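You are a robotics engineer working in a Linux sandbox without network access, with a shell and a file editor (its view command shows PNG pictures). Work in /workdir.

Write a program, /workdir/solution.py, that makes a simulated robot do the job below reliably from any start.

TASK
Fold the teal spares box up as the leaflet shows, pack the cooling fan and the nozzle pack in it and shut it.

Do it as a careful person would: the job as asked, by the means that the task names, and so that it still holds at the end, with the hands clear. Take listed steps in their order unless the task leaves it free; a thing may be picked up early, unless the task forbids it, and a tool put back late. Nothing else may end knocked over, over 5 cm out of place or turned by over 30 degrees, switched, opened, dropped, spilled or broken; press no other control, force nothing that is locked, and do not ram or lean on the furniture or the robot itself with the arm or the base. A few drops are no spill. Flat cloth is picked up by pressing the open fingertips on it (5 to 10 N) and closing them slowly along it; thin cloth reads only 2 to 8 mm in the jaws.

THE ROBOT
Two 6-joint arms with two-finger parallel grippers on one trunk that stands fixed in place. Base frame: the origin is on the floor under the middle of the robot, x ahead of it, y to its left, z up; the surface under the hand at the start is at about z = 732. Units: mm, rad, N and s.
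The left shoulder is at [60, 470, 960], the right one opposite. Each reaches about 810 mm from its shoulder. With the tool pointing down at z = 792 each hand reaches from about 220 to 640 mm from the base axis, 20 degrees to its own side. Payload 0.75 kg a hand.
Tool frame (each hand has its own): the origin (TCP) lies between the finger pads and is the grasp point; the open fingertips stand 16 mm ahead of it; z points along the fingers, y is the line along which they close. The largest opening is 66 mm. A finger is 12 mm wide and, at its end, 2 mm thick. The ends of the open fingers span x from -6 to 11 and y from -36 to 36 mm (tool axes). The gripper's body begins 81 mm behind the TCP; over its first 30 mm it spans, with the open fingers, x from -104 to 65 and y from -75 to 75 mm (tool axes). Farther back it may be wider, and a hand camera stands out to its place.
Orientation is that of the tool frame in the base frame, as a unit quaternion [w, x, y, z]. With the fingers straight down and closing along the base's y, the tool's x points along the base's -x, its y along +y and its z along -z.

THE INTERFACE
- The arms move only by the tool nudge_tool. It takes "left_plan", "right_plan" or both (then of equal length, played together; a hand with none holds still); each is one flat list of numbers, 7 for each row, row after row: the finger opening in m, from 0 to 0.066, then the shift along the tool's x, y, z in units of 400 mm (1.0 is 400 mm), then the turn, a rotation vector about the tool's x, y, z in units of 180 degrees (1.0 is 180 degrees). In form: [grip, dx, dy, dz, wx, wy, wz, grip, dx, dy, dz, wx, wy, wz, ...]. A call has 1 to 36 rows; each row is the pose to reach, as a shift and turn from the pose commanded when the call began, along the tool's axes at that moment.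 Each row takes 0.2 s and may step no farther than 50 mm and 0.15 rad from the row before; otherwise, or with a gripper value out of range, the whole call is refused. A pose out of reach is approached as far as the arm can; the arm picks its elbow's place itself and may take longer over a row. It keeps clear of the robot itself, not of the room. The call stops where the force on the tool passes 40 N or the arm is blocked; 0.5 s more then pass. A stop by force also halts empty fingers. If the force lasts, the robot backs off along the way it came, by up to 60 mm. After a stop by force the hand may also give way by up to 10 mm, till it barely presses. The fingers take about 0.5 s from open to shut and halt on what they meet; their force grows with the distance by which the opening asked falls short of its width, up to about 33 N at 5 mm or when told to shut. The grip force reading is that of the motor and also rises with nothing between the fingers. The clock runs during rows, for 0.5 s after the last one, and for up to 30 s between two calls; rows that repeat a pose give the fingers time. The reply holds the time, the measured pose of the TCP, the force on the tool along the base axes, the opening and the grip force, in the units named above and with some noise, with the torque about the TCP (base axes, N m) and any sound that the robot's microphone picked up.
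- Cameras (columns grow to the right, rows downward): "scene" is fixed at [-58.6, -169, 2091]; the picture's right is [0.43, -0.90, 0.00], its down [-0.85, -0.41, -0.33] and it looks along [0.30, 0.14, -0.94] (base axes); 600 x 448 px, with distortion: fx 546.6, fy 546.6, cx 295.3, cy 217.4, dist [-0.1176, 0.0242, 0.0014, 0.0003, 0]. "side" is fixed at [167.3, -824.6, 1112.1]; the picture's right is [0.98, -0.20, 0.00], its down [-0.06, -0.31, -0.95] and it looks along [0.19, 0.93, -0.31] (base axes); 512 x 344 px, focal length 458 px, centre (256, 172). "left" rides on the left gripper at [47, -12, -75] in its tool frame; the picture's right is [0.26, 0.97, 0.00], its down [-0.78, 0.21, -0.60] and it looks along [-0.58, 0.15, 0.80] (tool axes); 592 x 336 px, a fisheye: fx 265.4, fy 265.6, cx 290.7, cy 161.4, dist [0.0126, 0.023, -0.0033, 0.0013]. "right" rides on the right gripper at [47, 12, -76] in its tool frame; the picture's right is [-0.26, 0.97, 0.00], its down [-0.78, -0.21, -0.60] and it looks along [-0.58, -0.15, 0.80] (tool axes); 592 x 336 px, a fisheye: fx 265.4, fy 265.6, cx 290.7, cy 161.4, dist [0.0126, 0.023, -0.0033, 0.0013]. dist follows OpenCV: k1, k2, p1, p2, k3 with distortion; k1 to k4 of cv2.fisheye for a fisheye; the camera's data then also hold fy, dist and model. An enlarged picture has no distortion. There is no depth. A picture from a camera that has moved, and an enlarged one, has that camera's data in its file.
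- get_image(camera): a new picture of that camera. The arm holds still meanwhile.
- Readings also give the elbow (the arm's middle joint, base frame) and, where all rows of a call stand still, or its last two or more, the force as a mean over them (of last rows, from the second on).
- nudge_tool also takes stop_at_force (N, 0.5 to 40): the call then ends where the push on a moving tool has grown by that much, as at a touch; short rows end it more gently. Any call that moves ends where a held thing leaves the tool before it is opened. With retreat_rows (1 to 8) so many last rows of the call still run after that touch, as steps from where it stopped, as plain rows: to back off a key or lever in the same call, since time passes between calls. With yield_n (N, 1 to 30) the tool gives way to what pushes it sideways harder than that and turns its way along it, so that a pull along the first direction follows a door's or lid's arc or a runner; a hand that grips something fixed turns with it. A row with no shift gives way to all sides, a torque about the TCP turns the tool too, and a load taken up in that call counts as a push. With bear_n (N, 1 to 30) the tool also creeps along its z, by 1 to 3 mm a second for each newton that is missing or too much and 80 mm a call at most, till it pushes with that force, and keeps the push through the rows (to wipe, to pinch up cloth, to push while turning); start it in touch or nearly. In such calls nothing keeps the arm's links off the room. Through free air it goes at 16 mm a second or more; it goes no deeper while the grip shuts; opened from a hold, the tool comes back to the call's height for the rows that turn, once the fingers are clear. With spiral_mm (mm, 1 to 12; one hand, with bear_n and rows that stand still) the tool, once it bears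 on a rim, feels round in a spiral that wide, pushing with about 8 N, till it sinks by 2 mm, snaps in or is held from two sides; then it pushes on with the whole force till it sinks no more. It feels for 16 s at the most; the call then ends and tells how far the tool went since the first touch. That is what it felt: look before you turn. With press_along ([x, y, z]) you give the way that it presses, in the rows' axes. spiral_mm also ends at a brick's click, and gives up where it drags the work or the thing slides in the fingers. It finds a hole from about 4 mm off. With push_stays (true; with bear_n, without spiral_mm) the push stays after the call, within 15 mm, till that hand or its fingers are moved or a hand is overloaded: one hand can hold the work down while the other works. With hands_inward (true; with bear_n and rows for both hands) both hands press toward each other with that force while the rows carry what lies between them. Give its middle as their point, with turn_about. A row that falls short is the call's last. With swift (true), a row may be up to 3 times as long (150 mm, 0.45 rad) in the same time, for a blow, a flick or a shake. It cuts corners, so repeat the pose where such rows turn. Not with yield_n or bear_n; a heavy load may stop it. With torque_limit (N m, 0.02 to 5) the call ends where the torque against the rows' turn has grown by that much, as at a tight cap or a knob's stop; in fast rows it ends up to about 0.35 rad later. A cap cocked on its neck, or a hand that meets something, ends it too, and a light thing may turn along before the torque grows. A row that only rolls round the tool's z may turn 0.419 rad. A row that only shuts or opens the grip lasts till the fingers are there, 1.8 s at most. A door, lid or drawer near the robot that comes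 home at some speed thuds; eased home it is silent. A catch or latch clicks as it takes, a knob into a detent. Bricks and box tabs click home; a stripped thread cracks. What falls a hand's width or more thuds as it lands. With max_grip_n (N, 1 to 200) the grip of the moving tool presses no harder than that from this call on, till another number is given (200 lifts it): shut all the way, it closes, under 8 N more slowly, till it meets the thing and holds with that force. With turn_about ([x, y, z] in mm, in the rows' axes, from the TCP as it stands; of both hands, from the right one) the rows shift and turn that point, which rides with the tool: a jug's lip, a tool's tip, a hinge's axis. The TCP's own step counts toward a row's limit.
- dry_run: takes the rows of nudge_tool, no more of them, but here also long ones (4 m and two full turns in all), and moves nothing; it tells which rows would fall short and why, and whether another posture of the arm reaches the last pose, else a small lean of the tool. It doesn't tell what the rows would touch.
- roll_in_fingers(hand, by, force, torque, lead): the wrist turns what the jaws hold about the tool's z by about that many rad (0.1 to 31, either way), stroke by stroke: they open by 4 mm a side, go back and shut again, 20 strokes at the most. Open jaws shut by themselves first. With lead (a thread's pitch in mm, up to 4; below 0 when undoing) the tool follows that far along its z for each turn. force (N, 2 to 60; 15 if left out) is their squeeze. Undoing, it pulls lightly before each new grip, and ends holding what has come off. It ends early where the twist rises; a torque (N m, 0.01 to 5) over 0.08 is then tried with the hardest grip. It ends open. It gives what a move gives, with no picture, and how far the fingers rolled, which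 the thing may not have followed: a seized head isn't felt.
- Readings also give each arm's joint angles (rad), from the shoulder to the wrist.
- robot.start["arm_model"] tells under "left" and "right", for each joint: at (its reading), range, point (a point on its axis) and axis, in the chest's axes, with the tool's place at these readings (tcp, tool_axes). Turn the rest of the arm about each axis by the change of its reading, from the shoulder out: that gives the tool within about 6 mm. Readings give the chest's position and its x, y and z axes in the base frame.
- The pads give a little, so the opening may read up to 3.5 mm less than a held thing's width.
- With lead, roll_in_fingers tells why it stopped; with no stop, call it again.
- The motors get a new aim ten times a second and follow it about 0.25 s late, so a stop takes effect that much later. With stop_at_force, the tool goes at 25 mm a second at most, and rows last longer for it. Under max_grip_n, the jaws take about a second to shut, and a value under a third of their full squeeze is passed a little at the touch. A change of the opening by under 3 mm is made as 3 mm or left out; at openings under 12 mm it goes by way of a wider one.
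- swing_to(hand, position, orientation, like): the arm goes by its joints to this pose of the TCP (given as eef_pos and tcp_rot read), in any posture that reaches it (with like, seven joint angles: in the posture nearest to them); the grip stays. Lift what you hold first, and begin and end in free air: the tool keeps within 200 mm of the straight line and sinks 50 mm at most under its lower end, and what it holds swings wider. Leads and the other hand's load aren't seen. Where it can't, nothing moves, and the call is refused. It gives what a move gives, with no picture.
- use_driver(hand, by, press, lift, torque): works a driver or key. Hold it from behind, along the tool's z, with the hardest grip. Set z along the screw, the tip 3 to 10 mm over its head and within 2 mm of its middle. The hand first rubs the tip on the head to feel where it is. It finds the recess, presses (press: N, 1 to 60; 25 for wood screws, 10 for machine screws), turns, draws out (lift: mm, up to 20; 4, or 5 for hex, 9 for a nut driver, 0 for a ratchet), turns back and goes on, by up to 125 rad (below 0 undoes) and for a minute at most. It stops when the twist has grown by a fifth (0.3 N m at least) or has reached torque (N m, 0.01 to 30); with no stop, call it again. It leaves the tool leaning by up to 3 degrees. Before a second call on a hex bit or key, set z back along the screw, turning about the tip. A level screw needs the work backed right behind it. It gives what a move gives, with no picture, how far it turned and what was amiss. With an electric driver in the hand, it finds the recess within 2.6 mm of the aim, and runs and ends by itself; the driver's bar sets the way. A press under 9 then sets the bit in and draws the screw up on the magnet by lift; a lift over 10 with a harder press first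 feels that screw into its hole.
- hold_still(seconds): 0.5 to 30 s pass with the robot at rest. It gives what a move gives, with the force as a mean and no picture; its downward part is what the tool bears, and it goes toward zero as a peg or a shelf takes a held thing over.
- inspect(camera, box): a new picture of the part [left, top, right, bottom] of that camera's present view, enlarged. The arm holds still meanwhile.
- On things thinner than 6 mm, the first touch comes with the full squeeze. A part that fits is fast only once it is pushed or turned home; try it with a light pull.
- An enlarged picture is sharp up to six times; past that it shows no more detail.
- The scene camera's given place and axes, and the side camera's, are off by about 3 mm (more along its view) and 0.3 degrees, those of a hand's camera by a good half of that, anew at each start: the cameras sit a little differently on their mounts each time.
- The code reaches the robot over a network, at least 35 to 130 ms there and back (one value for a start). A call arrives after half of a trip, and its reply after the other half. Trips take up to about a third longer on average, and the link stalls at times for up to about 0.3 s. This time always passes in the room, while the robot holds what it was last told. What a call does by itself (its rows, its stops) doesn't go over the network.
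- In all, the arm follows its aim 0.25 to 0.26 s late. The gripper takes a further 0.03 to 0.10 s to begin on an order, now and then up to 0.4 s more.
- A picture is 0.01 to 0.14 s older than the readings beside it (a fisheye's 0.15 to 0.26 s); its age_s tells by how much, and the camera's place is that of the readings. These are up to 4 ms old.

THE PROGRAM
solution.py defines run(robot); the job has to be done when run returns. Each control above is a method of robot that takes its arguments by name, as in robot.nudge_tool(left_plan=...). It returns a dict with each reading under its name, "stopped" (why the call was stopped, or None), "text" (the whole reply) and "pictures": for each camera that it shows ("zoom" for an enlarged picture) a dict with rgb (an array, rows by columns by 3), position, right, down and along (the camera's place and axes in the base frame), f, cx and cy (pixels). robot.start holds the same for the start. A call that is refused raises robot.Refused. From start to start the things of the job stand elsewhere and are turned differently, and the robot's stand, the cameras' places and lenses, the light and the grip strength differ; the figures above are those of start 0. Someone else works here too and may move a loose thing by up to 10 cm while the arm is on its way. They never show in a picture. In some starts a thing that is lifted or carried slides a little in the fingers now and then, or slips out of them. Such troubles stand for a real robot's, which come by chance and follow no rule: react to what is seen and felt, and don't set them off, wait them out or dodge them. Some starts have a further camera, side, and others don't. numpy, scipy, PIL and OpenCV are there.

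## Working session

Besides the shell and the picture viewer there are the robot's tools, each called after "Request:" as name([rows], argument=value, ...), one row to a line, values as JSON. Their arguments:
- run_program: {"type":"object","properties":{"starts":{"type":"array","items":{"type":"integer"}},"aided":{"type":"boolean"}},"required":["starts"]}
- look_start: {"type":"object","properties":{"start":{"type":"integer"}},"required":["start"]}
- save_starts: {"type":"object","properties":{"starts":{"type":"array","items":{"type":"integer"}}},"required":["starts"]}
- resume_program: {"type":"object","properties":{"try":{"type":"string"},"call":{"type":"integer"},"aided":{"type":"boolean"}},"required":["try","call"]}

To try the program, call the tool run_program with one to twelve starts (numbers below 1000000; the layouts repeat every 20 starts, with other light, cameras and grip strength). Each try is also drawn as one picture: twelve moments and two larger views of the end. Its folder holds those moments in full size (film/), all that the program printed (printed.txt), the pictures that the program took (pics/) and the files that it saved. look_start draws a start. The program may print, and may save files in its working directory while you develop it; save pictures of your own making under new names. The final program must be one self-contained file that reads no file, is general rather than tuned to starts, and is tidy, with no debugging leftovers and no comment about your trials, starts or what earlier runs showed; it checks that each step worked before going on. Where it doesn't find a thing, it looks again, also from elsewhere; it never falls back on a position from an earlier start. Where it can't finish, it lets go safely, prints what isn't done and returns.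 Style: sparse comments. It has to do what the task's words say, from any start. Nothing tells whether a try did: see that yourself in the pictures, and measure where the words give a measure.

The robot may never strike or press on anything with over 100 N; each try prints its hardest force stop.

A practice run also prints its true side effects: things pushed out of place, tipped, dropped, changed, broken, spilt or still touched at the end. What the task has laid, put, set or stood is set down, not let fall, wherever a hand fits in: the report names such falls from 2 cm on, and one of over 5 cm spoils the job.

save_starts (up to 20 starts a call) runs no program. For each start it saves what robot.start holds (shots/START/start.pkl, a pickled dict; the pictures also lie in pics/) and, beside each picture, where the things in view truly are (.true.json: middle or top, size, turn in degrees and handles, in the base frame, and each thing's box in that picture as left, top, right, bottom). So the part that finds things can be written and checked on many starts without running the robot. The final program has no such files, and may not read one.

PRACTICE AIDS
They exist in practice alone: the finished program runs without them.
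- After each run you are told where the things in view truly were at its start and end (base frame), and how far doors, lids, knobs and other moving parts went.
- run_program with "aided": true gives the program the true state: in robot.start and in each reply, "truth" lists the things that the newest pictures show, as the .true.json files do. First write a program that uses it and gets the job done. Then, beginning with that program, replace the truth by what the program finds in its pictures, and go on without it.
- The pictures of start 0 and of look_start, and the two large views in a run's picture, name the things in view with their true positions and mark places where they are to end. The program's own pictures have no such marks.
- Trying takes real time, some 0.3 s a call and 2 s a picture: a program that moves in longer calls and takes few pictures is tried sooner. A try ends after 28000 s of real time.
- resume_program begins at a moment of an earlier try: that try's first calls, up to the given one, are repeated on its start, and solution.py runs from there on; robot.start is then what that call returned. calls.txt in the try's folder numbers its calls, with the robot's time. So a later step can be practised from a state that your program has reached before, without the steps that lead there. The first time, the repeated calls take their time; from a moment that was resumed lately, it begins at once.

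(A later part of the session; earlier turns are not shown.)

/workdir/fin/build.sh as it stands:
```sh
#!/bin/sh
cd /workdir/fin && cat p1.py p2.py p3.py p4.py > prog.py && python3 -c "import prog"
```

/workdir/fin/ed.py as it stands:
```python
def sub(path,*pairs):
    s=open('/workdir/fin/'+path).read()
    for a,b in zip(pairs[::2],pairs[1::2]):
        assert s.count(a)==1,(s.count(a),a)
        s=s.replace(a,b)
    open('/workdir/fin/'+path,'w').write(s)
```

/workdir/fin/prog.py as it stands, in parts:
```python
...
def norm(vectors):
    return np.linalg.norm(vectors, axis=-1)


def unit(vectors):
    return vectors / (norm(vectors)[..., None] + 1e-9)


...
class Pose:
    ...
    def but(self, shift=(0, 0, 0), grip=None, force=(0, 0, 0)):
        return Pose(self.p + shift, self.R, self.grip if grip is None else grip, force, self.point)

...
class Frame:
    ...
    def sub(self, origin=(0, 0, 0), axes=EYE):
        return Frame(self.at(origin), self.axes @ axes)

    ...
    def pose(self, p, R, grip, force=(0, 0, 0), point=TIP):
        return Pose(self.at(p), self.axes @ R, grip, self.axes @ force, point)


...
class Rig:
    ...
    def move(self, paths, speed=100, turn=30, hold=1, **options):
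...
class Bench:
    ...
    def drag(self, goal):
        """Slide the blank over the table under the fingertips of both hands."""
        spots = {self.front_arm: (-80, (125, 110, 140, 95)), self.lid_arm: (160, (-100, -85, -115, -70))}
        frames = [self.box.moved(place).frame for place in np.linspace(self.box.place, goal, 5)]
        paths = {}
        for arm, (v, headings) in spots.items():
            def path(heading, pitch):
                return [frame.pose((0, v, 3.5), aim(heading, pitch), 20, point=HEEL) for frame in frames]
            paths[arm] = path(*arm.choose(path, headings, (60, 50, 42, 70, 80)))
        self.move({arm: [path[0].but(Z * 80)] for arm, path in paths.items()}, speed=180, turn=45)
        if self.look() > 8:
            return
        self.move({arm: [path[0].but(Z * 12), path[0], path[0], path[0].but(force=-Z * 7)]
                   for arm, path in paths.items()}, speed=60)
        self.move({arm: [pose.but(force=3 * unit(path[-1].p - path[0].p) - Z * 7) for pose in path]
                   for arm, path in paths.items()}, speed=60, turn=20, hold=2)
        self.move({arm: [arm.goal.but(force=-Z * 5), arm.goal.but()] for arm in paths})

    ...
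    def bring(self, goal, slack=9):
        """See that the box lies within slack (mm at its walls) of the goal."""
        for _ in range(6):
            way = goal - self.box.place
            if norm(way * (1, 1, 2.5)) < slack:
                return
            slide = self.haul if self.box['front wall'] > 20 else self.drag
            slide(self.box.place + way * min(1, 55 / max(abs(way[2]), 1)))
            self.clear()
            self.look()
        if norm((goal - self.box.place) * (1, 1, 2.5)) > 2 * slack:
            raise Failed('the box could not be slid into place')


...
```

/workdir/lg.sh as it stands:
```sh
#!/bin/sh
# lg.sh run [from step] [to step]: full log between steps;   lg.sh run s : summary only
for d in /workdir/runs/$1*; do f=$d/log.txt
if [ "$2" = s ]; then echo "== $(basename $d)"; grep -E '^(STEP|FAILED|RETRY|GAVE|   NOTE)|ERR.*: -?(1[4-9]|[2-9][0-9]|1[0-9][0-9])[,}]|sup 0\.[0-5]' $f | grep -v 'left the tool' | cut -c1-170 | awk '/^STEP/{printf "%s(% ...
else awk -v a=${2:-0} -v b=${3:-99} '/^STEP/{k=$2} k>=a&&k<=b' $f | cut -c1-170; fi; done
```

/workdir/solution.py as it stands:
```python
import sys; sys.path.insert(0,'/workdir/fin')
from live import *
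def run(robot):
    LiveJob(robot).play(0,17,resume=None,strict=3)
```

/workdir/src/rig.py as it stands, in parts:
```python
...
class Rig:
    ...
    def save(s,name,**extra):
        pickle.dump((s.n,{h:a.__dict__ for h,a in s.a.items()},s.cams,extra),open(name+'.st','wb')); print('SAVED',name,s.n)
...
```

```bash
cd /workdir; for r in 054_start5 054_start16 054_start17; do echo == $r; ./lg.sh $r 9 10 | grep -v '^LOOK' | cut -c1-150; done
```

```text
== 054_start5
STEP 9 lock the inner wall call 226 real 399
   227 hold_far_side:1050 [412.4  22.7 166.6]   B* e[0,0,-1] f[5,6,0] w40
   229 hold_far_side:1052 [412.4  22.7 166.6]   B* e[0,1,1] f[3,5,2] w40
   230 take_card:896 [412.7  23.8 166.5]  fs=91 B* e[-1,-1,1] f[0,-2,5] w2
   231 lock_front:1122 [403.   -9.4 172. ]   B* e[0,-1,1] f[-4,-8,10] w2
   233 lock_front:1133 [402.6  -9.9 172. ]   F* e[0,-1,-3] f[2,-2,1] w43 B e[1,-1,1] f[-3,-6,11] w2
   234 lock_front:1134 [402.4 -10.5 172.2]  fw=90 wt=66 iw=9 nfe=98 F* e[-3,-4,2] f[4,-7,5] w43 B e[0,0,1] f[-3,-5,11] w2
   235 lock_front:1135 [402.3 -11.  172.2]  wt=69 iw=57 ns=87 nfe=93 F* e[-3,0,5] f[2,-5,6] w41 B e[0,1,1] f[-3,-5,12] w2
   NOTE 236 carry_out:1453/lock_front:1136 ['stopped in row 10 (right hand): the held thing left the tool; the commanded pose is now the measured one'
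   237 lock_front:1136 [402.6 -12.6 172.6]  fw=89 wt=72 iw=93 nfe=90 ffe=90 F* e[-2,1,4] f[-3,4,-2] w22 B e[-1,1,1] f[1,1,10] w2
   238 lock_front:1137 [402.6 -12.4 172.5]  iw=99 F* e[2,3,-1] f[-5,6,-3] w22 B e[-1,1,1] f[3,0,11] w2
   239 lock_front:1138 [403.2 -11.8 171.9]  wt=70 iw=110 F* e[1,0,0] f[-5,6,1] w8 B e[0,1,1] f[1,-1,11] w2
   240 lock_front:1139 [403.1 -11.6 171.9]  wt=67 iw=108 F* e[2,0,-1] f[-2,3,-3] w18 B e[-1,1,1] f[1,-1,11] w2
   241 lock_front:1140 [403.1 -11.3 171.9]  wt=61 F* e[0,2,0] f[-4,6,-3] w18 B e[-1,1,1] f[0,0,12] w2
   242 lock_front:1141 [403.4 -10.8 171.6]  wt=63 iw=117 F* e[1,0,0] f[-3,4,0] w8 B e[-1,1,1] f[0,-1,11] w2
   243 lock_front:1144 [404.1  -9.6 171.8]   F e[1,-2,0] f[-1,3,0] w8 B* e[0,2,-5] f[1,1,-3] w30
   245 press_tabs_home:1098 [404.2  -9.1 171.8]   F e[0,-1,0] f[-1,2,1] w8 B* e[0,1,-4] f[3,4,0] w0
   246 press_tabs_home:1100 [404.6  -8.8 171.9] 1  F e[0,-2,0] f[-2,2,-1] w8 B* e[-1,-1,2] f[-2,-3,10] w0
   247 press_tabs_home:1103 [404.3  -8.8 172. ]   F* e[0,-2,0] f[1,-1,14] w8 B* e[1,1,0] f[-5,-7,12] w0
   248 press_tabs_home:1103 [404.2  -8.8 172. ]  wt=67 iw=112 F* e[0,-3,-1] f[-7,2,18] w8 B* e[1,1,0] f[-6,-8,15] w0
   249 press_tabs_home:1103 [404.1  -8.8 172. ]  wt=71 iw=110 F* e[1,-2,-1] f[-4,-1,13] w8 B* e[3,5,-3] f[-1,3,16] w0
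   250 press_tabs_home:1103 [404.3  -8.5 172.2]  wt=76 iw=104 ns=89 F* e[1,-3,-2] f[-1,-2,16] w8 B* e[17,17,-41] f[-1,0,1] w0
   251 press_tabs_home:1108 [404.4 -10.6 171.6] 1  F* e[0,0,0] f[1,0,0] w8 B* e[1,1,-1] f[-5,-7,-1] w0
   253 press_tabs_home:1098 [404.6 -11.1 171.6] 1  F e[0,0,1] f[-1,0,0] w8 B* e[-2,0,0] f[5,7,0] w0
   254 press_tabs_home:1100 [404.8 -11.2 172. ] 1  F e[0,0,1] f[2,0,-3] w8 B* e[1,-1,4] f[-1,2,4] w0
   255 press_tabs_home:1103 [403.5 -10.7 171.7]   F* e[1,-1,-2] f[-2,1,12] w8 B* e[2,-1,2] f[-4,-5,12] w0
   256 press_tabs_home:1103 [403.4 -10.6 171.7]   F* e[1,-1,-3] f[-9,5,13] w8 B* e[2,0,3] f[-5,-5,14] w0
   257 press_tabs_home:1103 [402.7 -10.6 171.6]  wt=78 iw=102 F* e[1,-1,-2] f[-6,5,2] w8 B* e[3,2,1] f[-2,-3,17] w0
   258 press_tabs_home:1103 [402.2 -10.4 171.5]   F* e[2,0,-3] f[-6,5,0] w9 B* e[4,4,1] f[-8,-9,21] w0
   259 press_tabs_home:1103 [401.9 -10.3 171.3]   F* e[3,0,-3] f[-6,4,0] w9 B* e[5,3,1] f[-5,-5,25] w0
   NOTE 260 lock_front:1147/press_tabs_home:1108 ['heard: click, click']
   260 press_tabs_home:1108 [404.3 -11.7 171.3] 1 wt=80 iw=100 F* e[-1,0,2] f[0,0,0] w8 B* e[3,0,0] f[-3,-6,-1] w0
   261 clear:759 [404.5 -12.1 171.4] 1  F e[0,1,2] f[0,-1,-2] w8 B* e[2,1,-1] f[0,0,-3] w0
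   263 lock_front:1149 [405.  -12.4 171.3]   F* e[0,-2,-5] f[0,0,1] w24
   264 lock_front:1150 [405.  -12.4 171.3]   F* e[5,-2,-6] f[-1,2,-3] w66
   265 clear:759 [405.  -12.3 171.4]   F* e[0,-1,-1] f[1,0,-2] w66
STEP 10 press the tabs home call 267 real 471
   268 approach:766 [405.  -12.4 171.3]   F* e[1,-2,-1] f[-1,0,2] w41
   270 haul:936 [405.  -12.4 171.3]   F* e[0,-2,-1] f[-1,1,3] w41
   271 take_card:896 [405.2 -12.7 171.5] 1  F* e[0,-1,0] f[-4,4,0] w2
   272 haul:938 [407.   -8.7 183.2]   F* e[2,0,-1] f[4,-5,2] w2
   273 haul:939 [407.   -8.7 183.3]   F* e[0,0,0] f[-2,2,-2] w30
   274 clear:759 [407.   -8.7 183.3]   F* e[0,0,1] f[0,0,-3] w30
   277 press:890 [407.   -8.8 183.3]   F* e[-1,0,0] f[5,-5,0] w51
   279 press:892 [406.9  -8.1 183.3] 1 wt=87 iw=92 F* e[0,-1,2] f[-2,2,22] w51
   282 clear:759 [406.5  -7.9 183.4]   F* e[-1,-1,1] f[0,0,-2] w51
== 054_start16
STEP 9 lock the inner wall call 216 real 384
   217 hold_far_side:1050 [412.4  18.4 166.8]   B* e[-1,3,-2] f[4,6,1] w41
   219 hold_far_side:1052 [412.4  18.4 166.8]   B* e[2,2,-2] f[4,6,2] w41
   220 take_card:896 [410.7  17.6 166.8]  fs=91 B* e[0,1,0] f[-4,-6,0] w2
   221 lock_front:1122 [405.4 -11.6 171.4]   B* e[2,-1,-1] f[-5,-8,11] w2
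   223 lock_front:1133 [405.2 -12.2 171.4]   F* e[1,-2,-1] f[4,-2,2] w43 B e[2,0,-1] f[-4,-7,11] w2
   224 lock_front:1134 [405.1 -14.1 172. ]  fw=91 wt=62 iw=11 nfe=99 ffe=101 F* e[-3,-4,3] f[5,-8,4] w42 B e[1,1,-1] f[-2,-5,12] w2
   225 lock_front:1135 [405.1 -14.7 172.2]  wt=68 iw=55 ns=87 nfe=94 ffe=96 F* e[-4,2,6] f[2,-5,7] w41 B e[1,1,0] f[-4,-5,12] w2
   NOTE 226 carry_out:1453/lock_front:1136 ['stopped in row 11 (right hand): the held thing left the tool; the commanded pose is now the measured one'
   227 lock_front:1136 [405.2 -15.5 172.3]  fw=89 wt=71 iw=90 nfe=90 ffe=91 F* e[-3,2,8] f[-3,1,-1] w24 B e[1,2,0] f[3,4,10] w2
   228 lock_front:1137 [405.1 -15.4 172.2]  iw=101 F* e[2,0,-1] f[-2,5,-3] w24 B e[1,2,0] f[3,2,10] w2
   229 lock_front:1138 [405.8 -14.2 171.4]  iw=109 F* e[1,0,-1] f[1,-1,0] w8 B e[0,2,0] f[2,2,9] w2
   230 lock_front:1139 [405.7 -14.1 171.4]  wt=66 iw=106 F* e[1,2,0] f[-1,2,-3] w18 B e[0,2,0] f[4,2,10] w2
   231 lock_front:1140 [405.8 -14.  171.4]  wt=62 iw=110 F* e[1,1,-3] f[-4,7,-3] w18 B e[1,2,-1] f[3,1,9] w2
   232 lock_front:1141 [405.9 -13.4 171.2]  fw=90 wt=64 iw=115 F* e[2,0,-3] f[-3,3,0] w8 B e[1,1,-1] f[2,1,10] w2
   233 lock_front:1144 [406.1 -12.6 171.2]   F e[2,0,-2] f[-2,3,0] w8 B* e[1,2,-3] f[2,0,-2] w30
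   235 press_tabs_home:1098 [406.1 -12.5 171.2]   F e[2,-1,-2] f[0,1,-1] w8 B* e[0,3,-3] f[6,7,0] w0
   236 press_tabs_home:1100 [406.  -12.5 171.2]   F e[2,-1,-2] f[-1,2,0] w8 B* e[-2,-1,2] f[1,1,3] w0
   237 press_tabs_home:1103 [405.8 -11.8 171.1]   F* e[2,-2,-4] f[0,1,10] w8 B* e[-1,-2,2] f[-5,-7,12] w0
   238 press_tabs_home:1103 [405.5 -11.7 171. ]  wt=75 iw=105 ns=89 F* e[3,-2,-5] f[-6,6,12] w9 B* e[0,0,0] f[-8,-7,14] w0
   239 press_tabs_home:1103 [404.6 -11.7 170.9]   F* e[3,-2,-5] f[-6,6,1] w9 B* e[2,2,0] f[0,3,16] w0
   240 press_tabs_home:1103 [404.4 -11.4 170.9]  wt=77 iw=103 F* e[3,-2,-5] f[-6,5,0] w9 B* e[2,2,-1] f[-8,-9,23] w0
   241 press_tabs_home:1103 [403.8 -11.2 170.6]   F* e[4,-3,-5] f[-4,6,0] w9 B* e[3,3,-1] f[-2,0,24] w0
   242 press_tabs_home:1108 [407.2 -13.  171.4] 1 wt=79 iw=101 F* e[1,-1,-1] f[0,-1,-2] w9 B* e[-2,-1,-1] f[-5,-6,-1] w0
   244 press_tabs_home:1098 [407.5 -13.5 171.3] 1  F e[1,0,0] f[0,0,-2] w9 B* e[-2,-2,-1] f[0,0,0] w0
   245 press_tabs_home:1100 [407.  -13.5 171.5] 2  F e[1,0,0] f[-1,-1,-8] w9 B* e[1,-2,2] f[-4,-6,9] w0
   246 press_tabs_home:1103 [405.4 -12.  170.9]   F* e[3,-1,-5] f[-1,3,10] w9 B* e[4,-2,-1] f[-5,-7,10] w0
   NOTE 247 lock_front:1147/press_tabs_home:1103 ['heard: click, click']
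   247 press_tabs_home:1103 [404.7 -11.9 170.8]   F* e[3,-2,-5] f[-3,4,14] w9 B* e[5,1,-1] f[-7,-9,13] w0
   248 press_tabs_home:1108 [407.3 -13.9 170.7]   F* e[0,0,-2] f[0,0,-3] w9 B* e[4,2,0] f[-5,-6,-2] w0
   249 clear:759 [407.6 -14.3 170.8]   F e[0,0,-1] f[0,0,-3] w9 B* e[4,4,0] f[1,-1,-2] w0
   251 lock_front:1149 [408.3 -14.4 170.8]   F* e[1,0,-1] f[-2,4,-3] w24
   252 lock_front:1150 [408.3 -14.4 170.8]   F* e[2,-1,-4] f[-3,2,-3] w66
   253 clear:759 [408.3 -14.4 170.8]   F* e[-2,-1,-4] f[0,0,-3] w66
STEP 10 press the tabs home call 255 real 450
   256 approach:766 [408.3 -14.4 170.8]   F* e[0,-2,0] f[0,0,2] w42
   258 haul:936 [408.3 -14.4 170.8]   F* e[0,-1,0] f[0,0,2] w42
   259 take_card:896 [409.  -15.6 171.1]   F* e[0,0,1] f[3,-3,1] w2
   260 haul:938 [412.4  -8.5 182.8]   F* e[1,0,0] f[3,-3,4] w2
   261 haul:939 [412.4  -8.5 182.8]   F* e[-1,-1,-1] f[-1,0,-3] w30
   262 clear:759 [412.4  -8.5 182.8]   F* e[-1,-1,-3] f[0,0,-3] w30
   265 press:890 [412.4  -8.5 182.8]   F* e[-1,-2,2] f[5,-5,0] w50
   267 press:892 [412.4  -8.4 182.8]  wt=86 iw=93 F* e[1,-2,0] f[-5,5,23] w50
   270 clear:759 [412.2  -8.2 182.8]  wt=88 iw=91 F* e[-2,-2,0] f[-1,0,-3] w50
== 054_start17
STEP 9 lock the inner wall call 225 real 411
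   226 hold_far_side:1050 [411.6  22.7 166.8]   B* e[0,1,-2] f[5,5,2] w39
   228 hold_far_side:1052 [411.6  22.7 166.8]   B* e[0,1,0] f[3,5,2] w39
   229 take_card:896 [412.   23.9 166.5]  fs=92 B* e[-1,1,-1] f[1,3,3] w2
   230 lock_front:1122 [404.8  -8.8 171.8]   B* e[1,1,-1] f[-3,-5,11] w2
   232 lock_front:1133 [404.1  -9.8 171.9]   F* e[3,-1,-3] f[3,-1,2] w43 B e[1,1,0] f[-1,-4,9] w2
   233 lock_front:1134 [404.3 -11.1 172.2]  fw=91 wt=64 iw=10 ns=84 nfe=99 F* e[-2,-4,1] f[6,-8,6] w43 B e[1,2,0] f[1,-2,11] w2
   234 lock_front:1135 [404.2 -11.4 172.3]  wt=68 iw=57 ns=87 nfe=93 F* e[-1,3,5] f[4,-5,6] w41 B e[1,2,0] f[0,-3,10] w2
   235 lock_front:1136 [404.6 -12.8 172.6]  fw=89 wt=75 iw=89 nfe=90 ffe=90 F* e[-1,2,5] f[-4,5,-2] w25 B e[0,3,0] f[1,-3,10] w2
   236 lock_front:1137 [404.6 -12.7 172.5]  iw=93 F* e[1,5,0] f[-4,8,-4] w25 B e[0,3,0] f[0,-3,10] w2
   237 lock_front:1138 [404.8 -11.7 171.8] 1 wt=69 iw=111 F* e[1,1,1] f[-2,3,-1] w9 B e[0,3,0] f[-1,-3,10] w2
   238 lock_front:1139 [404.7 -11.7 171.8]  iw=109 F* e[1,0,1] f[-1,3,-4] w17 B e[0,3,0] f[0,-2,11] w2
   239 lock_front:1140 [404.5 -11.6 171.8]  wt=61 iw=106 F* e[0,5,3] f[-4,6,-2] w17 B e[0,3,0] f[1,-2,10] w2
   240 lock_front:1141 [404.5 -11.6 171.8]  wt=66 iw=113 F* e[0,2,1] f[0,1,6] w8 B e[0,3,0] f[0,-2,10] w2
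   241 lock_front:1144 [404.5 -11.5 171.8]  fw=90 F e[1,2,1] f[2,1,8] w8 B* e[0,0,-1] f[0,1,-2] w30
   243 press_tabs_home:1098 [404.5 -11.4 171.7]   F e[1,2,1] f[1,1,7] w8 B* e[0,0,1] f[5,8,1] w0
   244 press_tabs_home:1100 [404.5 -11.4 171.7]   F e[1,2,1] f[2,1,8] w8 B* e[0,-1,2] f[0,1,3] w0
   245 press_tabs_home:1103 [404.4 -11.1 171.7]  wt=68 iw=112 F* e[1,2,1] f[-4,5,13] w8 B* e[0,-2,1] f[-5,-6,11] w0
   246 press_tabs_home:1103 [403.7 -10.7 171.5] 1 wt=76 iw=104 ns=89 F* e[2,1,-1] f[-6,7,12] w9 B* e[1,0,-1] f[-3,-4,13] w0
   NOTE 247 lock_front:1147/press_tabs_home:1103 ['heard: click, click']
   247 press_tabs_home:1103 [403.1 -10.6 171.3]  wt=80 iw=100 F* e[2,1,0] f[-1,1,12] w9 B* e[3,2,-2] f[-2,-1,16] w0
   248 press_tabs_home:1108 [405.  -10.2 171.3]   F* e[0,0,1] f[0,0,-3] w9 B* e[0,0,-3] f[-3,-7,-1] w0
   249 clear:759 [405.5 -10.8 171.4] 1  F e[0,1,2] f[0,-1,-2] w9 B* e[-1,-1,-2] f[-1,0,-3] w0
   251 lock_front:1149 [406.2 -10.9 171.5]   F* e[0,-1,-1] f[0,-1,1] w24
   252 lock_front:1150 [406.2 -10.9 171.5]   F* e[0,0,0] f[-3,2,-2] w66
   253 clear:759 [406.2 -10.9 171.5]   F* e[0,-1,-1] f[0,1,-3] w66
STEP 10 press the tabs home call 255 real 464
   256 approach:766 [406.2 -10.9 171.5]   F* e[0,1,1] f[-1,1,2] w41
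   258 haul:936 [406.2 -10.9 171.5]   F* e[1,0,0] f[-1,2,2] w41
   259 take_card:896 [406.6 -11.  171.5]   F* e[1,0,-1] f[0,1,6] w2
   260 haul:938 [410.   -6.3 183.2]   F* e[1,-1,-1] f[5,-5,3] w2
   261 haul:939 [410.   -6.3 183.2]   F* e[2,1,-1] f[0,0,-3] w30
   262 clear:759 [410.   -6.3 183.2]   F* e[0,0,-1] f[0,-1,-2] w30
   265 press:890 [410.   -6.3 183.2]   F* e[0,-2,-1] f[5,-5,1] w50
   267 press:892 [410.   -5.7 183.2] 1 wt=88 iw=91 F* e[0,-2,-1] f[-4,2,22] w50
   270 clear:759 [409.4  -5.3 183.3]   F* e[1,0,1] f[2,-1,-2] w50
```

```bash
cd /workdir/fin; python3 - <<'EOF'
from ed import sub
sub('p3.py',"""        self.move({arm: [path[0].but(Z * 12), path[0], path[0], path[0].but(force=-Z * 7)]
                   for arm, path in paths.items()}, speed=60)
        self.move({arm: [pose.but(force=3 * unit(path[-1].p - path[0].p) - Z * 7) for pose in path]
""","""        self.move({arm: [path[0].but(Z * 12), path[0], path[0], path[0].but(force=-Z * 9)]
                   for arm, path in paths.items()}, speed=60)
        self.move({arm: [pose.but(force=4 * unit(path[-1].p - path[0].p) - Z * 9) for pose in path]
""",
"""        for _ in range(6):
            way = goal - self.box.place
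            if norm(way * (1, 1, 2.5)) < slack:
                return
            slide = self.haul if self.box['front wall'] > 20 else self.drag
            slide(self.box.place + way * min(1, 55 / max(abs(way[2]), 1)))
""","""        target = self.box.place
        for _ in range(7):
            way, lag = goal - self.box.place, np.clip(target - self.box.place, -4, 4)
            if norm(way * (1, 1, 2.5)) < slack:
                return
            target = self.box.place + way * min(1, 55 / max(abs(way[2]), 1)) + lag * (lag * way > 0)
            slide = self.haul if self.box['front wall'] > 20 else self.drag
            slide(target)
""")
EOF
./build.sh; cp prog.py ../solution.py; cd ..; python3 -c "import solution"
```

```text
(no output)
```

Request:
run_program(starts=[101,103])

```text
start 101: the program ran to its end; ended at 278 s after 127 calls; force stops 0; side effects: none; picture: runs/055_start101/film.png
truly, at the start (base frame, mm): teal spares box middle [420.0, 202.0, 733.0], turned 160.0 degrees; cooling fan middle [477.0, 435.0, 742.0], turned 96.0 degrees; teal spares box inside top [420.0, 200.0, 735.0], turned 160.0 degrees; nozzle pack middle [483.0, -178.0, 741.0], turned -175.0 degrees; teal spares box right lid wing middle [258.0, 54.0, 733.0], turned to 0.0 degrees (shut 90.0, open 0.0); teal spares box lid middle [355.0, 22.0, 733.0], turned to -0.0 degrees (shut 90.0, open 0.0); teal spares box lid flap middle [325.0, -61.0, 733.0], turned to 0.0 degrees (shut 90.0, open 0.0); teal spares box right back ear middle [281.0, 148.0, 733.0], turned to 0.0 degrees (shut 90.0, open 0.0); teal spares box back wall middle [387.0, 109.0, 733.0], turned to -0.0 degrees (shut 90.0, open 0.0); teal spares box right front ear middle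 [347.0, 332.0, 733.0], turned to -0.0 degrees (shut 90.0, open 0.0); teal spares box front wall middle [454.0, 294.0, 733.0], turned to -0.0 degrees (shut 90.0, open 0.0); teal spares box wall top middle [464.0, 322.0, 733.0], turned to -0.0 degrees (shut 90.0, open 0.0); teal spares box right side middle [314.0, 240.0, 733.0], turned to -0.0 degrees (shut 90.0, open 0.0); teal spares box left lid wing middle [450.0, -16.0, 733.0], turned to 0.0 degrees (shut 90.0, open 0.0); teal spares box inner wall middle [474.0, 350.0, 733.0], turned to -0.0 degrees (shut 90.0, open 0.0); teal spares box left back ear middle [493.0, 71.0, 733.0], turned to 0.0 degrees (shut 90.0, open 0.0)
truly, at the end (base frame, mm): teal spares box middle [420.0, 202.0, 733.0], turned 160.0 degrees; cooling fan middle [477.0, 435.0, 742.0], turned 96.0 degrees; teal spares box inside top [420.0, 200.0, 735.0], turned 160.0 degrees; nozzle pack middle [483.0, -178.0, 741.0], turned -175.0 degrees; teal spares box right back ear middle [281.0, 148.0, 733.0], turned to 0.0 degrees (shut 90.0, open 0.0); teal spares box right side middle [314.0, 240.0, 733.0], turned to -0.0 degrees (shut 90.0, open 0.0); teal spares box right lid wing middle [258.0, 54.0, 733.0], turned to 0.0 degrees (shut 90.0, open 0.0); teal spares box lid flap middle [325.0, -61.0, 733.0], turned to 0.0 degrees (shut 90.0, open 0.0); teal spares box right front ear middle [347.0, 332.0, 733.0], turned to -0.0 degrees (shut 90.0, open 0.0); teal spares box back wall middle [387.0, 109.0, 733.0], turned to -0.0 degrees (shut 90.0, open 0.0); teal spares box lid middle [355.0, 22.0, 733.0], turned to -0.0 degrees (shut 90.0, open 0.0); stepper driver middle [440.0, -355.0, 752.0], turned -90.0 degrees
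truly, parts that move: teal spares box right lid wing turns from 90 (shut) to 0 (open) degrees: 0 at the start, 0 to 0 on the way, 0 at the end; teal spares box lid turns from 90 (shut) to 0 (open) degrees: -0 at the start, -0 to -0 on the way, -0 at the end; teal spares box lid flap turns from 90 (shut) to 0 (open) degrees: 0 at the start, 0 to 0 on the way, 0 at the end; teal spares box right back ear turns from 90 (shut) to 0 (open) degrees: 0 at the start, 0 to 0 on the way, 0 at the end; teal spares box back wall turns from 90 (shut) to 0 (open) degrees: -0 at the start, -0 to -0 on the way, -0 at the end; teal spares box right front ear turns from 90 (shut) to 0 (open) degrees: -0 at the start, -0 to -0 on the way, -0 at the end; teal spares box front wall turns from 90 (shut) to 0 (open) degrees: -0 at the start, -0 to -0 on the way, -0 at the end; teal spares box wall top turns from 90 (shut) to 0 (open) degrees: -0 at the start, -0 to -0 on the way, -0 at the end
Could not make room for the blank beside the nozzle pack: the nozzle pack was not found.
Could not make room for the blank beside the nozzle pack: the nozzle pack was not found.
Could not make room for the blank beside the nozzle pack: the nozzle pack was not found.
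Could not make room for the blank beside the nozzle pack: the nozzle pack was not found.
Stopped: could not make room for the blank beside the nozzle pack. Not done: make room for the blank beside the nozzle pack, fold up the far side, fold up the near side, fold in the far front ear, fold in the near front ear, fold in the far back ear, fold in the near back ear, raise the front wall, lock the inner wall, press the tabs home, raise the back wall, fold the near wing, fold the far wing, fold the flap, pack the cooling fan, pack the nozzle pack, shut the lid, press the lid level.

start 103: the program ran to its end; ended at 928 s after 430 calls; force stops 0; side effects: none; picture: runs/055_start103/film.png
truly, at the start (base frame, mm): teal spares box middle [358.0, 30.0, 733.0], turned -150.0 degrees; cooling fan middle [471.0, 310.0, 742.0], turned -88.0 degrees; teal spares box inside top [359.0, 28.0, 735.0], turned -150.0 degrees; nozzle pack middle [316.0, -356.0, 741.0], turned -140.0 degrees; teal spares box wall top middle [295.0, 141.0, 733.0], turned to -0.0 degrees (shut 90.0, open 0.0); teal spares box inner wall middle [280.0, 166.0, 733.0], turned to -0.0 degrees (shut 90.0, open 0.0); teal spares box front wall middle [310.0, 115.0, 733.0], turned to -0.0 degrees (shut 90.0, open 0.0); teal spares box left front ear middle [408.0, 170.0, 733.0], turned to -0.0 degrees (shut 90.0, open 0.0); teal spares box right back ear middle [309.0, -111.0, 733.0], turned to 0.0 degrees (shut 90.0, open 0.0); teal spares box right lid wing middle [366.0, -190.0, 733.0], turned to 0.0 degrees (shut 90.0, open 0.0); teal spares box right front ear middle [212.0, 58.0, 733.0], turned to -0.0 degrees (shut 90.0, open 0.0); teal spares box left side middle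 [457.0, 86.0, 733.0], turned to -0.0 degrees (shut 90.0, open 0.0); teal spares box back wall middle [407.0, -56.0, 733.0], turned to -0.0 degrees (shut 90.0, open 0.0); teal spares box lid middle [453.0, -137.0, 733.0], turned to -0.0 degrees (shut 90.0, open 0.0); teal spares box right side middle [260.0, -27.0, 733.0], turned to -0.0 degrees (shut 90.0, open 0.0); teal spares box lid flap middle [497.0, -213.0, 733.0], turned to 0.0 degrees (shut 90.0, open 0.0)
truly, at the end (base frame, mm): teal spares box middle [413.0, 14.0, 733.0], turned -173.0 degrees; cooling fan middle [434.0, 26.0, 745.0], turned -88.0 degrees; teal spares box inside top [413.0, 12.0, 735.0], turned -173.0 degrees; nozzle pack middle [375.0, -6.0, 744.0], turned -180.0 degrees; teal spares box right front ear middle [347.0, 75.0, 760.0], turned to 89.6 degrees (shut 90.0, open 0.0); teal spares box right side middle [327.0, 3.0, 760.0], turned to 89.6 degrees (shut 90.0, open 0.0); teal spares box right back ear middle [364.0, -61.0, 760.0], turned to 90.7 degrees (shut 90.0, open 0.0); teal spares box right lid wing middle [332.0, -1.0, 764.0], turned to 91.5 degrees (shut 90.0, open 0.0); teal spares box wall top middle [404.0, 82.0, 787.0], turned to 85.9 degrees (shut 90.0, open 0.0); teal spares box front wall middle [404.0, 85.0, 760.0], turned to 89.5 degrees (shut 90.0, open 0.0); teal spares box inner wall middle [404.0, 78.0, 761.0], turned to 93.3 degrees (shut 90.0, open 0.0); teal spares box lid flap middle [405.0, 74.0, 760.0], turned to 85.8 degrees (shut 90.0, open 0.0); teal spares box back wall middle [422.0, -58.0, 760.0], turned to 87.8 degrees (shut 90.0, open 0.0); teal spares box lid middle [414.0, 7.0, 784.0], turned to 94.0 degrees (shut 90.0, open 0.0); stepper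 driver middle [390.0, -455.0, 752.0], turned -90.0 degrees; teal spares box left front ear middle [460.0, 89.0, 760.0], turned to 89.6 degrees (shut 90.0, open 0.0)
truly, parts that move: teal spares box wall top turns from 90 (shut) to 0 (open) degrees: -0 at the start, -0 to 88 on the way, 85.9 at the end; teal spares box inner wall turns from 90 (shut) to 0 (open) degrees: -0 at the start, -0 to 117.1 on the way, 93.3 at the end; teal spares box front wall turns from 90 (shut) to 0 (open) degrees: -0 at the start, -0.1 to 91.4 on the way, 89.5 at the end; teal spares box left front ear turns from 90 (shut) to 0 (open) degrees: -0 at the start, -10.9 to 171.3 on the way, 89.6 at the end; teal spares box right back ear turns from 90 (shut) to 0 (open) degrees: 0 at the start, -9.4 to 163.4 on the way, 90.7 at the end; teal spares box right lid wing turns from 90 (shut) to 0 (open) degrees: 0 at the start, -0.7 to 156.8 on the way, 91.5 at the end; teal spares box right front ear turns from 90 (shut) to 0 (open) degrees: -0 at the start, -9.4 to 163.8 on the way, 89.6 at the end; teal spares box left side turns from 90 (shut) to 0 (open) degrees: -0 at the start, -0 to 139.9 on the way, 90.8 at the end
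Could not fold the near wing: the near wing is at 85 degrees.
The box is folded, packed and shut.
```

View /workdir/runs/055_start103/film.png

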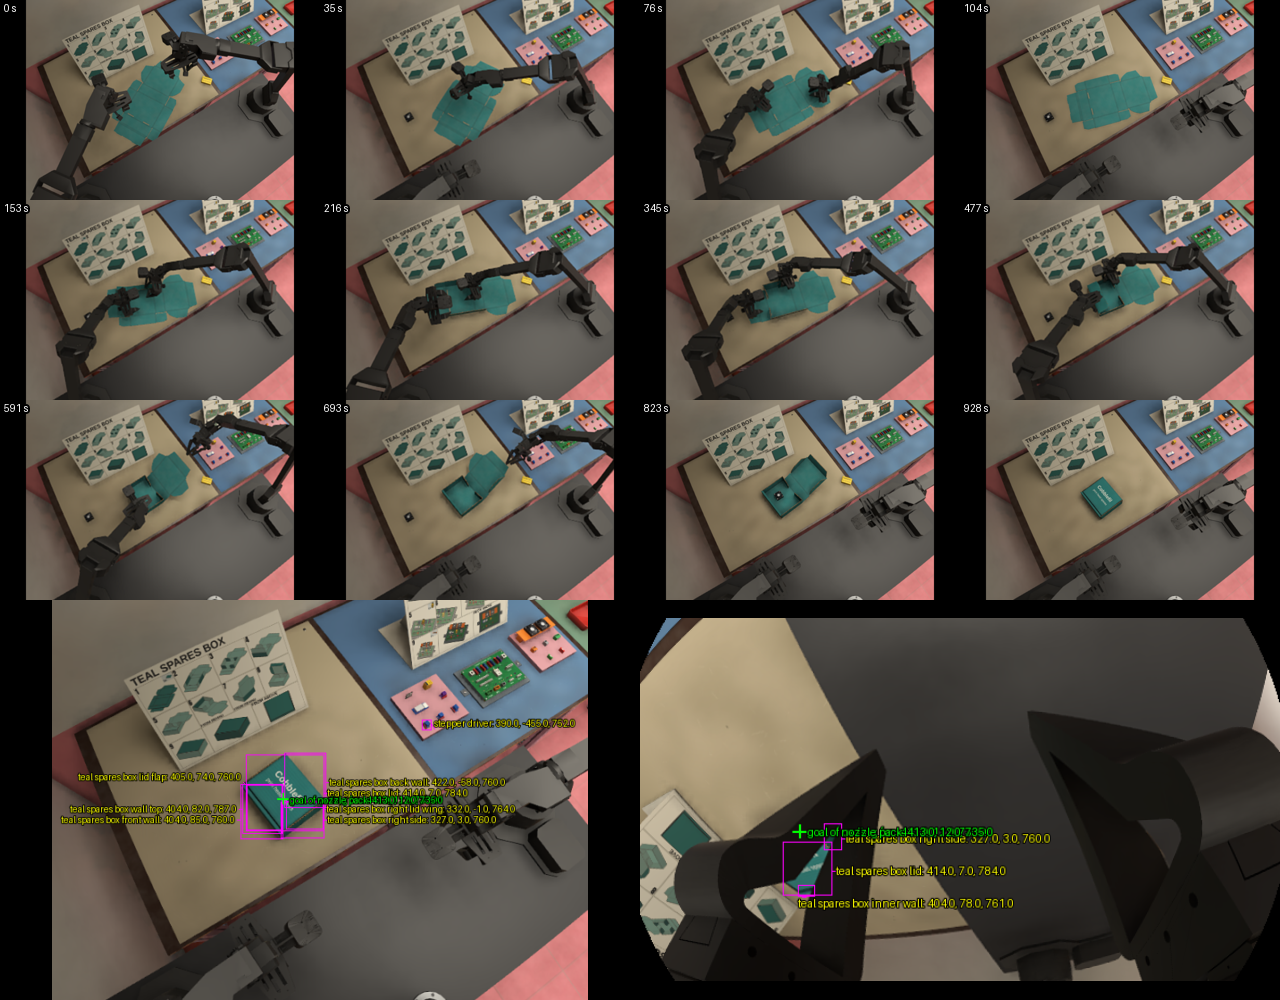

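```bash
cd /workdir; ls runs/055_start101/pics | head -80 | tr '\n' ' '; cat runs/055_start101/calls.txt | sed -n 40,62p | cut -c1-150
```

```text
000_left.json 000_left.png 000_right.json 000_right.png 000_scene.json 000_scene.png 000_side.json 000_side.png 003_scene.json 003_scene.png 004_zoom.json 004_zoom.png 006_left.json 006_left.png 009_left.json 009_left.png 011_left.json 011_left.png 014_left.json 014_left.png 016_left.json 016_left.png 019_left.json 019_left.png 022_zoom.json 022_zoom.png 025_right.json 025_right.png 027_right.json 027_right.png 030_right.json 030_right.png 032_right.json 032_right.png 035_right.json 035_right.png 037_right.json 037_right.png 041_zoom.json 041_zoom.png 042_zoom.json 042_zoom.png 044_scene.json 044_scene.png 045_scene.json 045_scene.png 046_zoom.json 046_zoom.png 047_zoom.json 047_zoom.png 048_scene.json 048_scene.png 049_zoom.json 049_zoom.png 050_zoom.json 050_zoom.png 051_zoom.json 051_zoom.png 052_zoom.json 052_zoom.png 056_left.json 056_left.png 062_left.json 062_left.png 067_right.json 067_right.png 072_right.json 072_right.png 074_zoom.json 074_zoom.png 076_scene.json 076_scene.png 077_zoom.json 077_zoom.png 078_zoom.json 078_zoom.png 079_zoom.json 079_zoom.png 080_zoom.json 080_zoom.png 40 61.9 s get_image
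41 63.9 s inspect
42 65.2 s inspect
43 66.3 s inspect
44 67.5 s inspect
45 70.6 s swing_to
46 72.0 s nudge_tool
47 72.1 s get_image
48 73.9 s swing_to
49 82.5 s swing_to
50 83.9 s nudge_tool
51 83.9 s get_image
52 86.1 s swing_to
53 94.3 s swing_to
54 95.6 s nudge_tool
55 95.7 s get_image
56 97.5 s swing_to
57 105.9 s swing_to
58 107.3 s nudge_tool
59 107.3 s get_image
60 109.5 s swing_to
61 115.3 s inspect
62 115.6 s get_image
```

```bash
cd /workdir; python3 - <<'EOF'
from PIL import Image
d='runs/055_start101/pics/'
fs=['048_scene','049_zoom','050_zoom','051_zoom','067_right','072_right']
ims=[Image.open(d+f+'.png').convert('RGB') for f in fs]
W=Image.new('RGB',(1500,760))
for i,im in enumerate(ims):
    im.thumbnail((500,380)); W.paste(im,(i%3*500,i//3*380))
W.save('v/a.png')
EOF
cat fin/t7.py; cat fin/t6.py; cat fin/dryrun.py | head -60
```

```text
from t6 import *
from dryrun import start_truth
import time
FE={'cooling fan':[P.blackness],'nozzle pack':[P.yellowness]}
def ev(v,th,fe,t,low,high,cell,allowed=None):
    pl,rgb=v.from_above(low,high,cell,th.size[2]/2); sc,hd=P.stands_out(fe(rgb),th.size,cell,v.eye-np.array([*pl.mean((0,1)),742]))
    if allowed: sc[~allowed(pl)]=-1
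    true=np.array(t['centre'][:2]); near=P.norm(pl-true)<30; b=np.unravel_index(np.where(near,sc,-2).argmax(),sc.shape); f=np.unravel_index(np.where(near,-2,sc).argmax(),sc.shape); per=90 if th.size[0]==40 else 180
    return f'{sc[b]:.2f} {(pl[b]-true).round().astype(int)} {round((hd[b]-t["yaw"]+per/2)%per-per/2)} false {sc[f]:.2f} |'
if __name__=='__main__':
  for f,s,t in cases(['053_start0','053_start2','053_start10','053_start14','052_start*']):
    c=np.array(t['centre'],float); print(f[14:],t['name'][:3],*[ev(s.view(),TH[t['name']],fe,t,c-75,c+75,1.5) for fe in FE[t['name']]])
  from dryrun import DryJob
  for k in range(20):
    j=DryJob(k); v=P.View(j.scene,j.correction,[s for a in j.rig.arms for s in a.solids()]); places,top=P.table_top(v,j.b0); j.table=P.ConvexHull(np.r_[places[top],j.b0.edge_points()[:,:2]]).equations
    print(k,*[ev(v,TH[n],fe,j.tr[n],(190,-620),(820,680),3,j.on_table) for n in TH for fe in FE[n]])
import sys,pickle,glob; sys.path[:0]=['/workdir/fin','/workdir/src','/tmp']
from cm import *
TH={'cooling fan':P.Thing('cooling fan',(40,40,20),P.blackness),'nozzle pack':P.Thing('nozzle pack',(56,38,18),P.yellowness)}
def cases(runs):
    for run in runs:
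        for f in sorted(glob.glob(f'/workdir/runs/{run}/h*.pkl')):
            d=pickle.load(open(f,'rb'))
            if 'carry' not in d['where'] : continue
            s=mk(d); T=[t for t in d['truth'] if t['name'] in TH]
            if not T: print(f,'no thing'); continue
            t=min(T,key=lambda t:P.norm(np.array(t['centre'][:2])-s.hand().origin[:2])); yield f,s,t
if __name__=='__main__':
    ims=[]
    for f,s,t in cases(sys.argv[1:]):
        th=TH[t['name']]; v=s.view(); c=np.array(t['centre'],float); ok=th.find(v,c); per=90 if th.size[0]==40 else 180
        print(f[14:],t['name'],ok,th.place[:2]-c[:2],round((th.heading-t['yaw']+per/2)%per-per/2))
        im=s.picture['rgb'].copy(); cs_=P.Frame(th.place,P.Rz(th.heading)).at(P.block((-th.size[0]/2,th.size[0]/2),(-th.size[1]/2,th.size[1]/2),(th.size[2],)))
        cv2.polylines(im,[v.project(cs_[[0,1,3,2]]).astype(np.int32)],True,(255,0,0)); ims.append(im[:,96:496])
    ims+=[ims[0]*0]*(-len(ims)%5); Image.fromarray(np.vstack([np.hstack(ims[i:i+5]) for i in range(0,len(ims),5)])).save('/workdir/v/a.png')
from chk import *
import json,glob
from boxm import truth_state
def start_truth(k):
    tr={}
    for f in glob.glob(f'/workdir/shots/{k}/pics/*.true.json'):
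        d=json.load(open(f)); d=d if isinstance(d,list) else d.get('things',d)
        for t in d: tr[t['name']]=t
    return tr
class DryRig(P.Rig):
    time=0; calls=0; do_check=True
    def put(s,a,q,pose):
        a.read_q=q; a.read_p,a.read_R=a.tool(q); a.goal,a.goal_q=pose,q; a.order=(a.read_p,a.read_R); a.width=pose.grip
        if pose.grip<1:
            w={x.name for x in traceback.extract_stack()}; a.width=8.5 if ('raise_back' in w or 'lock_front' in w) and a is s.job.front_arm and 'haul' not in w else s.job.held if 'carry' in w else 2
            if 'press_tabs_home' in w and a is s.job.front_arm: s.clicks+=2
    def swing(s,a,pose):
        q=a.solve(pose); tr=[(P.Pose(*a.tool(x),pose.grip,point=(0,0,0)),x) for x in np.linspace(a.goal_q,q,16)]
        if s.do_check and s.job.box is not None: check(s,{a:tr},s.job.box)
        s.put(a,q,pose); s.time+=2; s.calls+=1
    def move(s,paths,speed=100,turn=30,hold=1,**kw):
        tr={a:s.trace(a,p) for a,p in s.sample(paths,speed,turn,hold).items()}; s.rows(tr,0)
        if s.do_check: check(s,tr,s.job.box)
        for a,L in tr.items(): s.put(a,L[-1][1],L[-1][0])
        s.time+=len(L)*0.2+0.6; s.calls+=1
    def wait(s,t): s.time+=t
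class DryJob(P.Job):
    looks=0
    def __init__(s,k):
        class R: start=pickle.load(open(f'/workdir/shots/{k}/start.pkl','rb'))
        P.Rig,old=DryRig,P.Rig; super().__init__(R); P.Rig=old; s.rig.job=s; s.tr=tr=start_truth(k); pose,_=truth_state(list(tr.values()))
        m=-1 if abs(P.wrap(pose[2]))<90 else 1; s.b0=P.Box(np.r_[pose[0],m*pose[1],pose[2]%360 if m>0 else P.wrap(-pose[2])+180,np.zeros(14)],m)
        for t in s.things: t.place=np.array([*tr[t.name]['centre'][:2],732.]); t.heading=tr[t.name]['yaw']; t.find=lambda *a:True; t.candidates=lambda *a,t=t:[(1,t.place,0)]
    def prepare(s):
        s.clear(); s.box=s.b0; s.front_arm,s.lid_arm=s.rig.arms[::s.box.mirror]
        for a in s.rig.arms: s.survey(a)
    def overview(s,*a): s.looks+=1
    def look(s,*unknown):
        s.looks+=1
        E={'side':82,'ear':95,'wing':92,'flap':56}
        for n in unknown:
            if n.split()[-1] in E: s.expect({n:E[n.split()[-1]]})
            if n=='flap': s.expect({'back wall':32})
        return 0
    def drag(s,goal): super().drag(goal); s.box=s.box.moved(goal)
    def haul(s,goal): super().haul(goal); s.box=s.box.moved(goal)
    def carry(s,thing,*a): s.held=39; print('carry',thing.name,thing.place,a[0]); super().carry(thing,*a)
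    def set_aside(s,thing): s.carry(thing,np.array([520,-370*s.box.mirror,732.]),(85,75,65,55),25)
class FakeShot:
    def __init__(s,*a): pass
    def view(s): pass
if __name__=='__main__':
    P.Shot=FakeShot
    for k in map(int,sys.argv[1:]):
        j=DryJob(k); print('== start',k,j.b0.place); j.do(); print('time',j.rig.time,'calls',j.rig.calls,'looks',j.looks)
```

View /workdir/v/a.png

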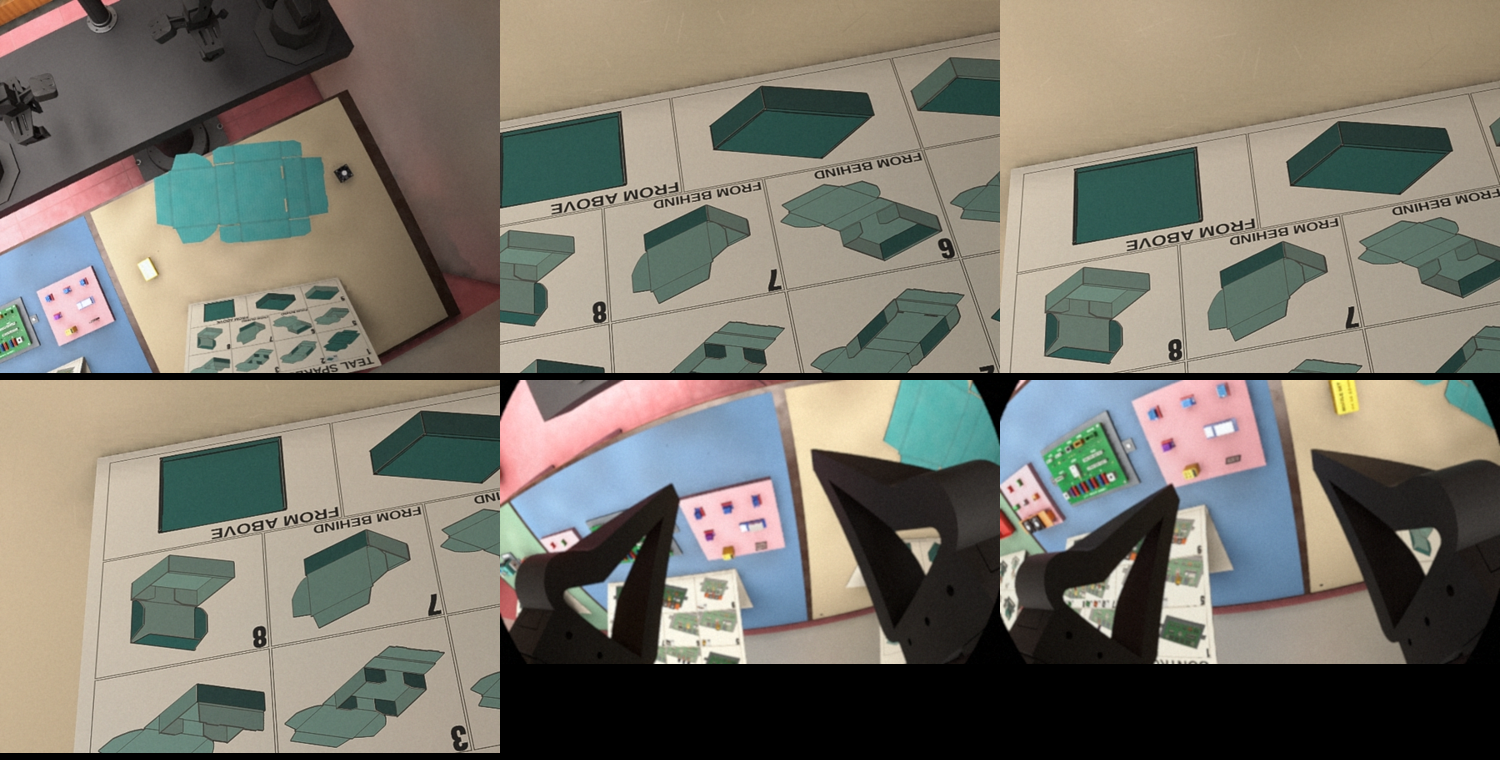

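Request:
save_starts(starts=[100,101,102,104,105,106,107,108,109,110,111,112,113,114,115,116,117,118,119,120])

```text
shots/100: start.pkl, pics/000_scene.true.json, pics/000_right.true.json, pics/000_left.true.json, pics/000_side.true.json
shots/101: start.pkl, pics/000_scene.true.json, pics/000_right.true.json, pics/000_left.true.json, pics/000_side.true.json
shots/102: start.pkl, pics/000_scene.true.json, pics/000_right.true.json, pics/000_left.true.json, pics/000_side.true.json
shots/104: start.pkl, pics/000_scene.true.json, pics/000_right.true.json, pics/000_left.true.json, pics/000_side.true.json
shots/105: start.pkl, pics/000_scene.true.json, pics/000_right.true.json, pics/000_left.true.json, pics/000_side.true.json
shots/106: start.pkl, pics/000_scene.true.json, pics/000_right.true.json, pics/000_left.true.json, pics/000_side.true.json
shots/107: start.pkl, pics/000_scene.true.json, pics/000_right.true.json, pics/000_left.true.json, pics/000_side.true.json
shots/108: start.pkl, pics/000_scene.true.json, pics/000_right.true.json, pics/000_left.true.json, pics/000_side.true.json
shots/109: start.pkl, pics/000_scene.true.json, pics/000_right.true.json, pics/000_left.true.json, pics/000_side.true.json
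shots/110: start.pkl, pics/000_scene.true.json, pics/000_right.true.json, pics/000_left.true.json, pics/000_side.true.json
shots/111: start.pkl, pics/000_scene.true.json, pics/000_right.true.json, pics/000_left.true.json, pics/000_side.true.json
shots/112: start.pkl, pics/000_scene.true.json, pics/000_right.true.json, pics/000_left.true.json, pics/000_side.true.json
shots/113: start.pkl, pics/000_scene.true.json, pics/000_right.true.json, pics/000_left.true.json, pics/000_side.true.json
shots/114: start.pkl, pics/000_scene.true.json, pics/000_right.true.json, pics/000_left.true.json, pics/000_side.true.json
shots/115: start.pkl, pics/000_scene.true.json, pics/000_right.true.json, pics/000_left.true.json, pics/000_side.true.json
shots/116: start.pkl, pics/000_scene.true.json, pics/000_right.true.json, pics/000_left.true.json, pics/000_side.true.json
shots/117: start.pkl, pics/000_scene.true.json, pics/000_right.true.json, pics/000_left.true.json, pics/000_side.true.json
shots/118: start.pkl, pics/000_scene.true.json, pics/000_right.true.json, pics/000_left.true.json, pics/000_side.true.json
shots/119: start.pkl, pics/000_scene.true.json, pics/000_right.true.json, pics/000_left.true.json, pics/000_side.true.json
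shots/120: start.pkl, pics/000_scene.true.json, pics/000_right.true.json, pics/000_left.true.json, pics/000_side.true.json
```

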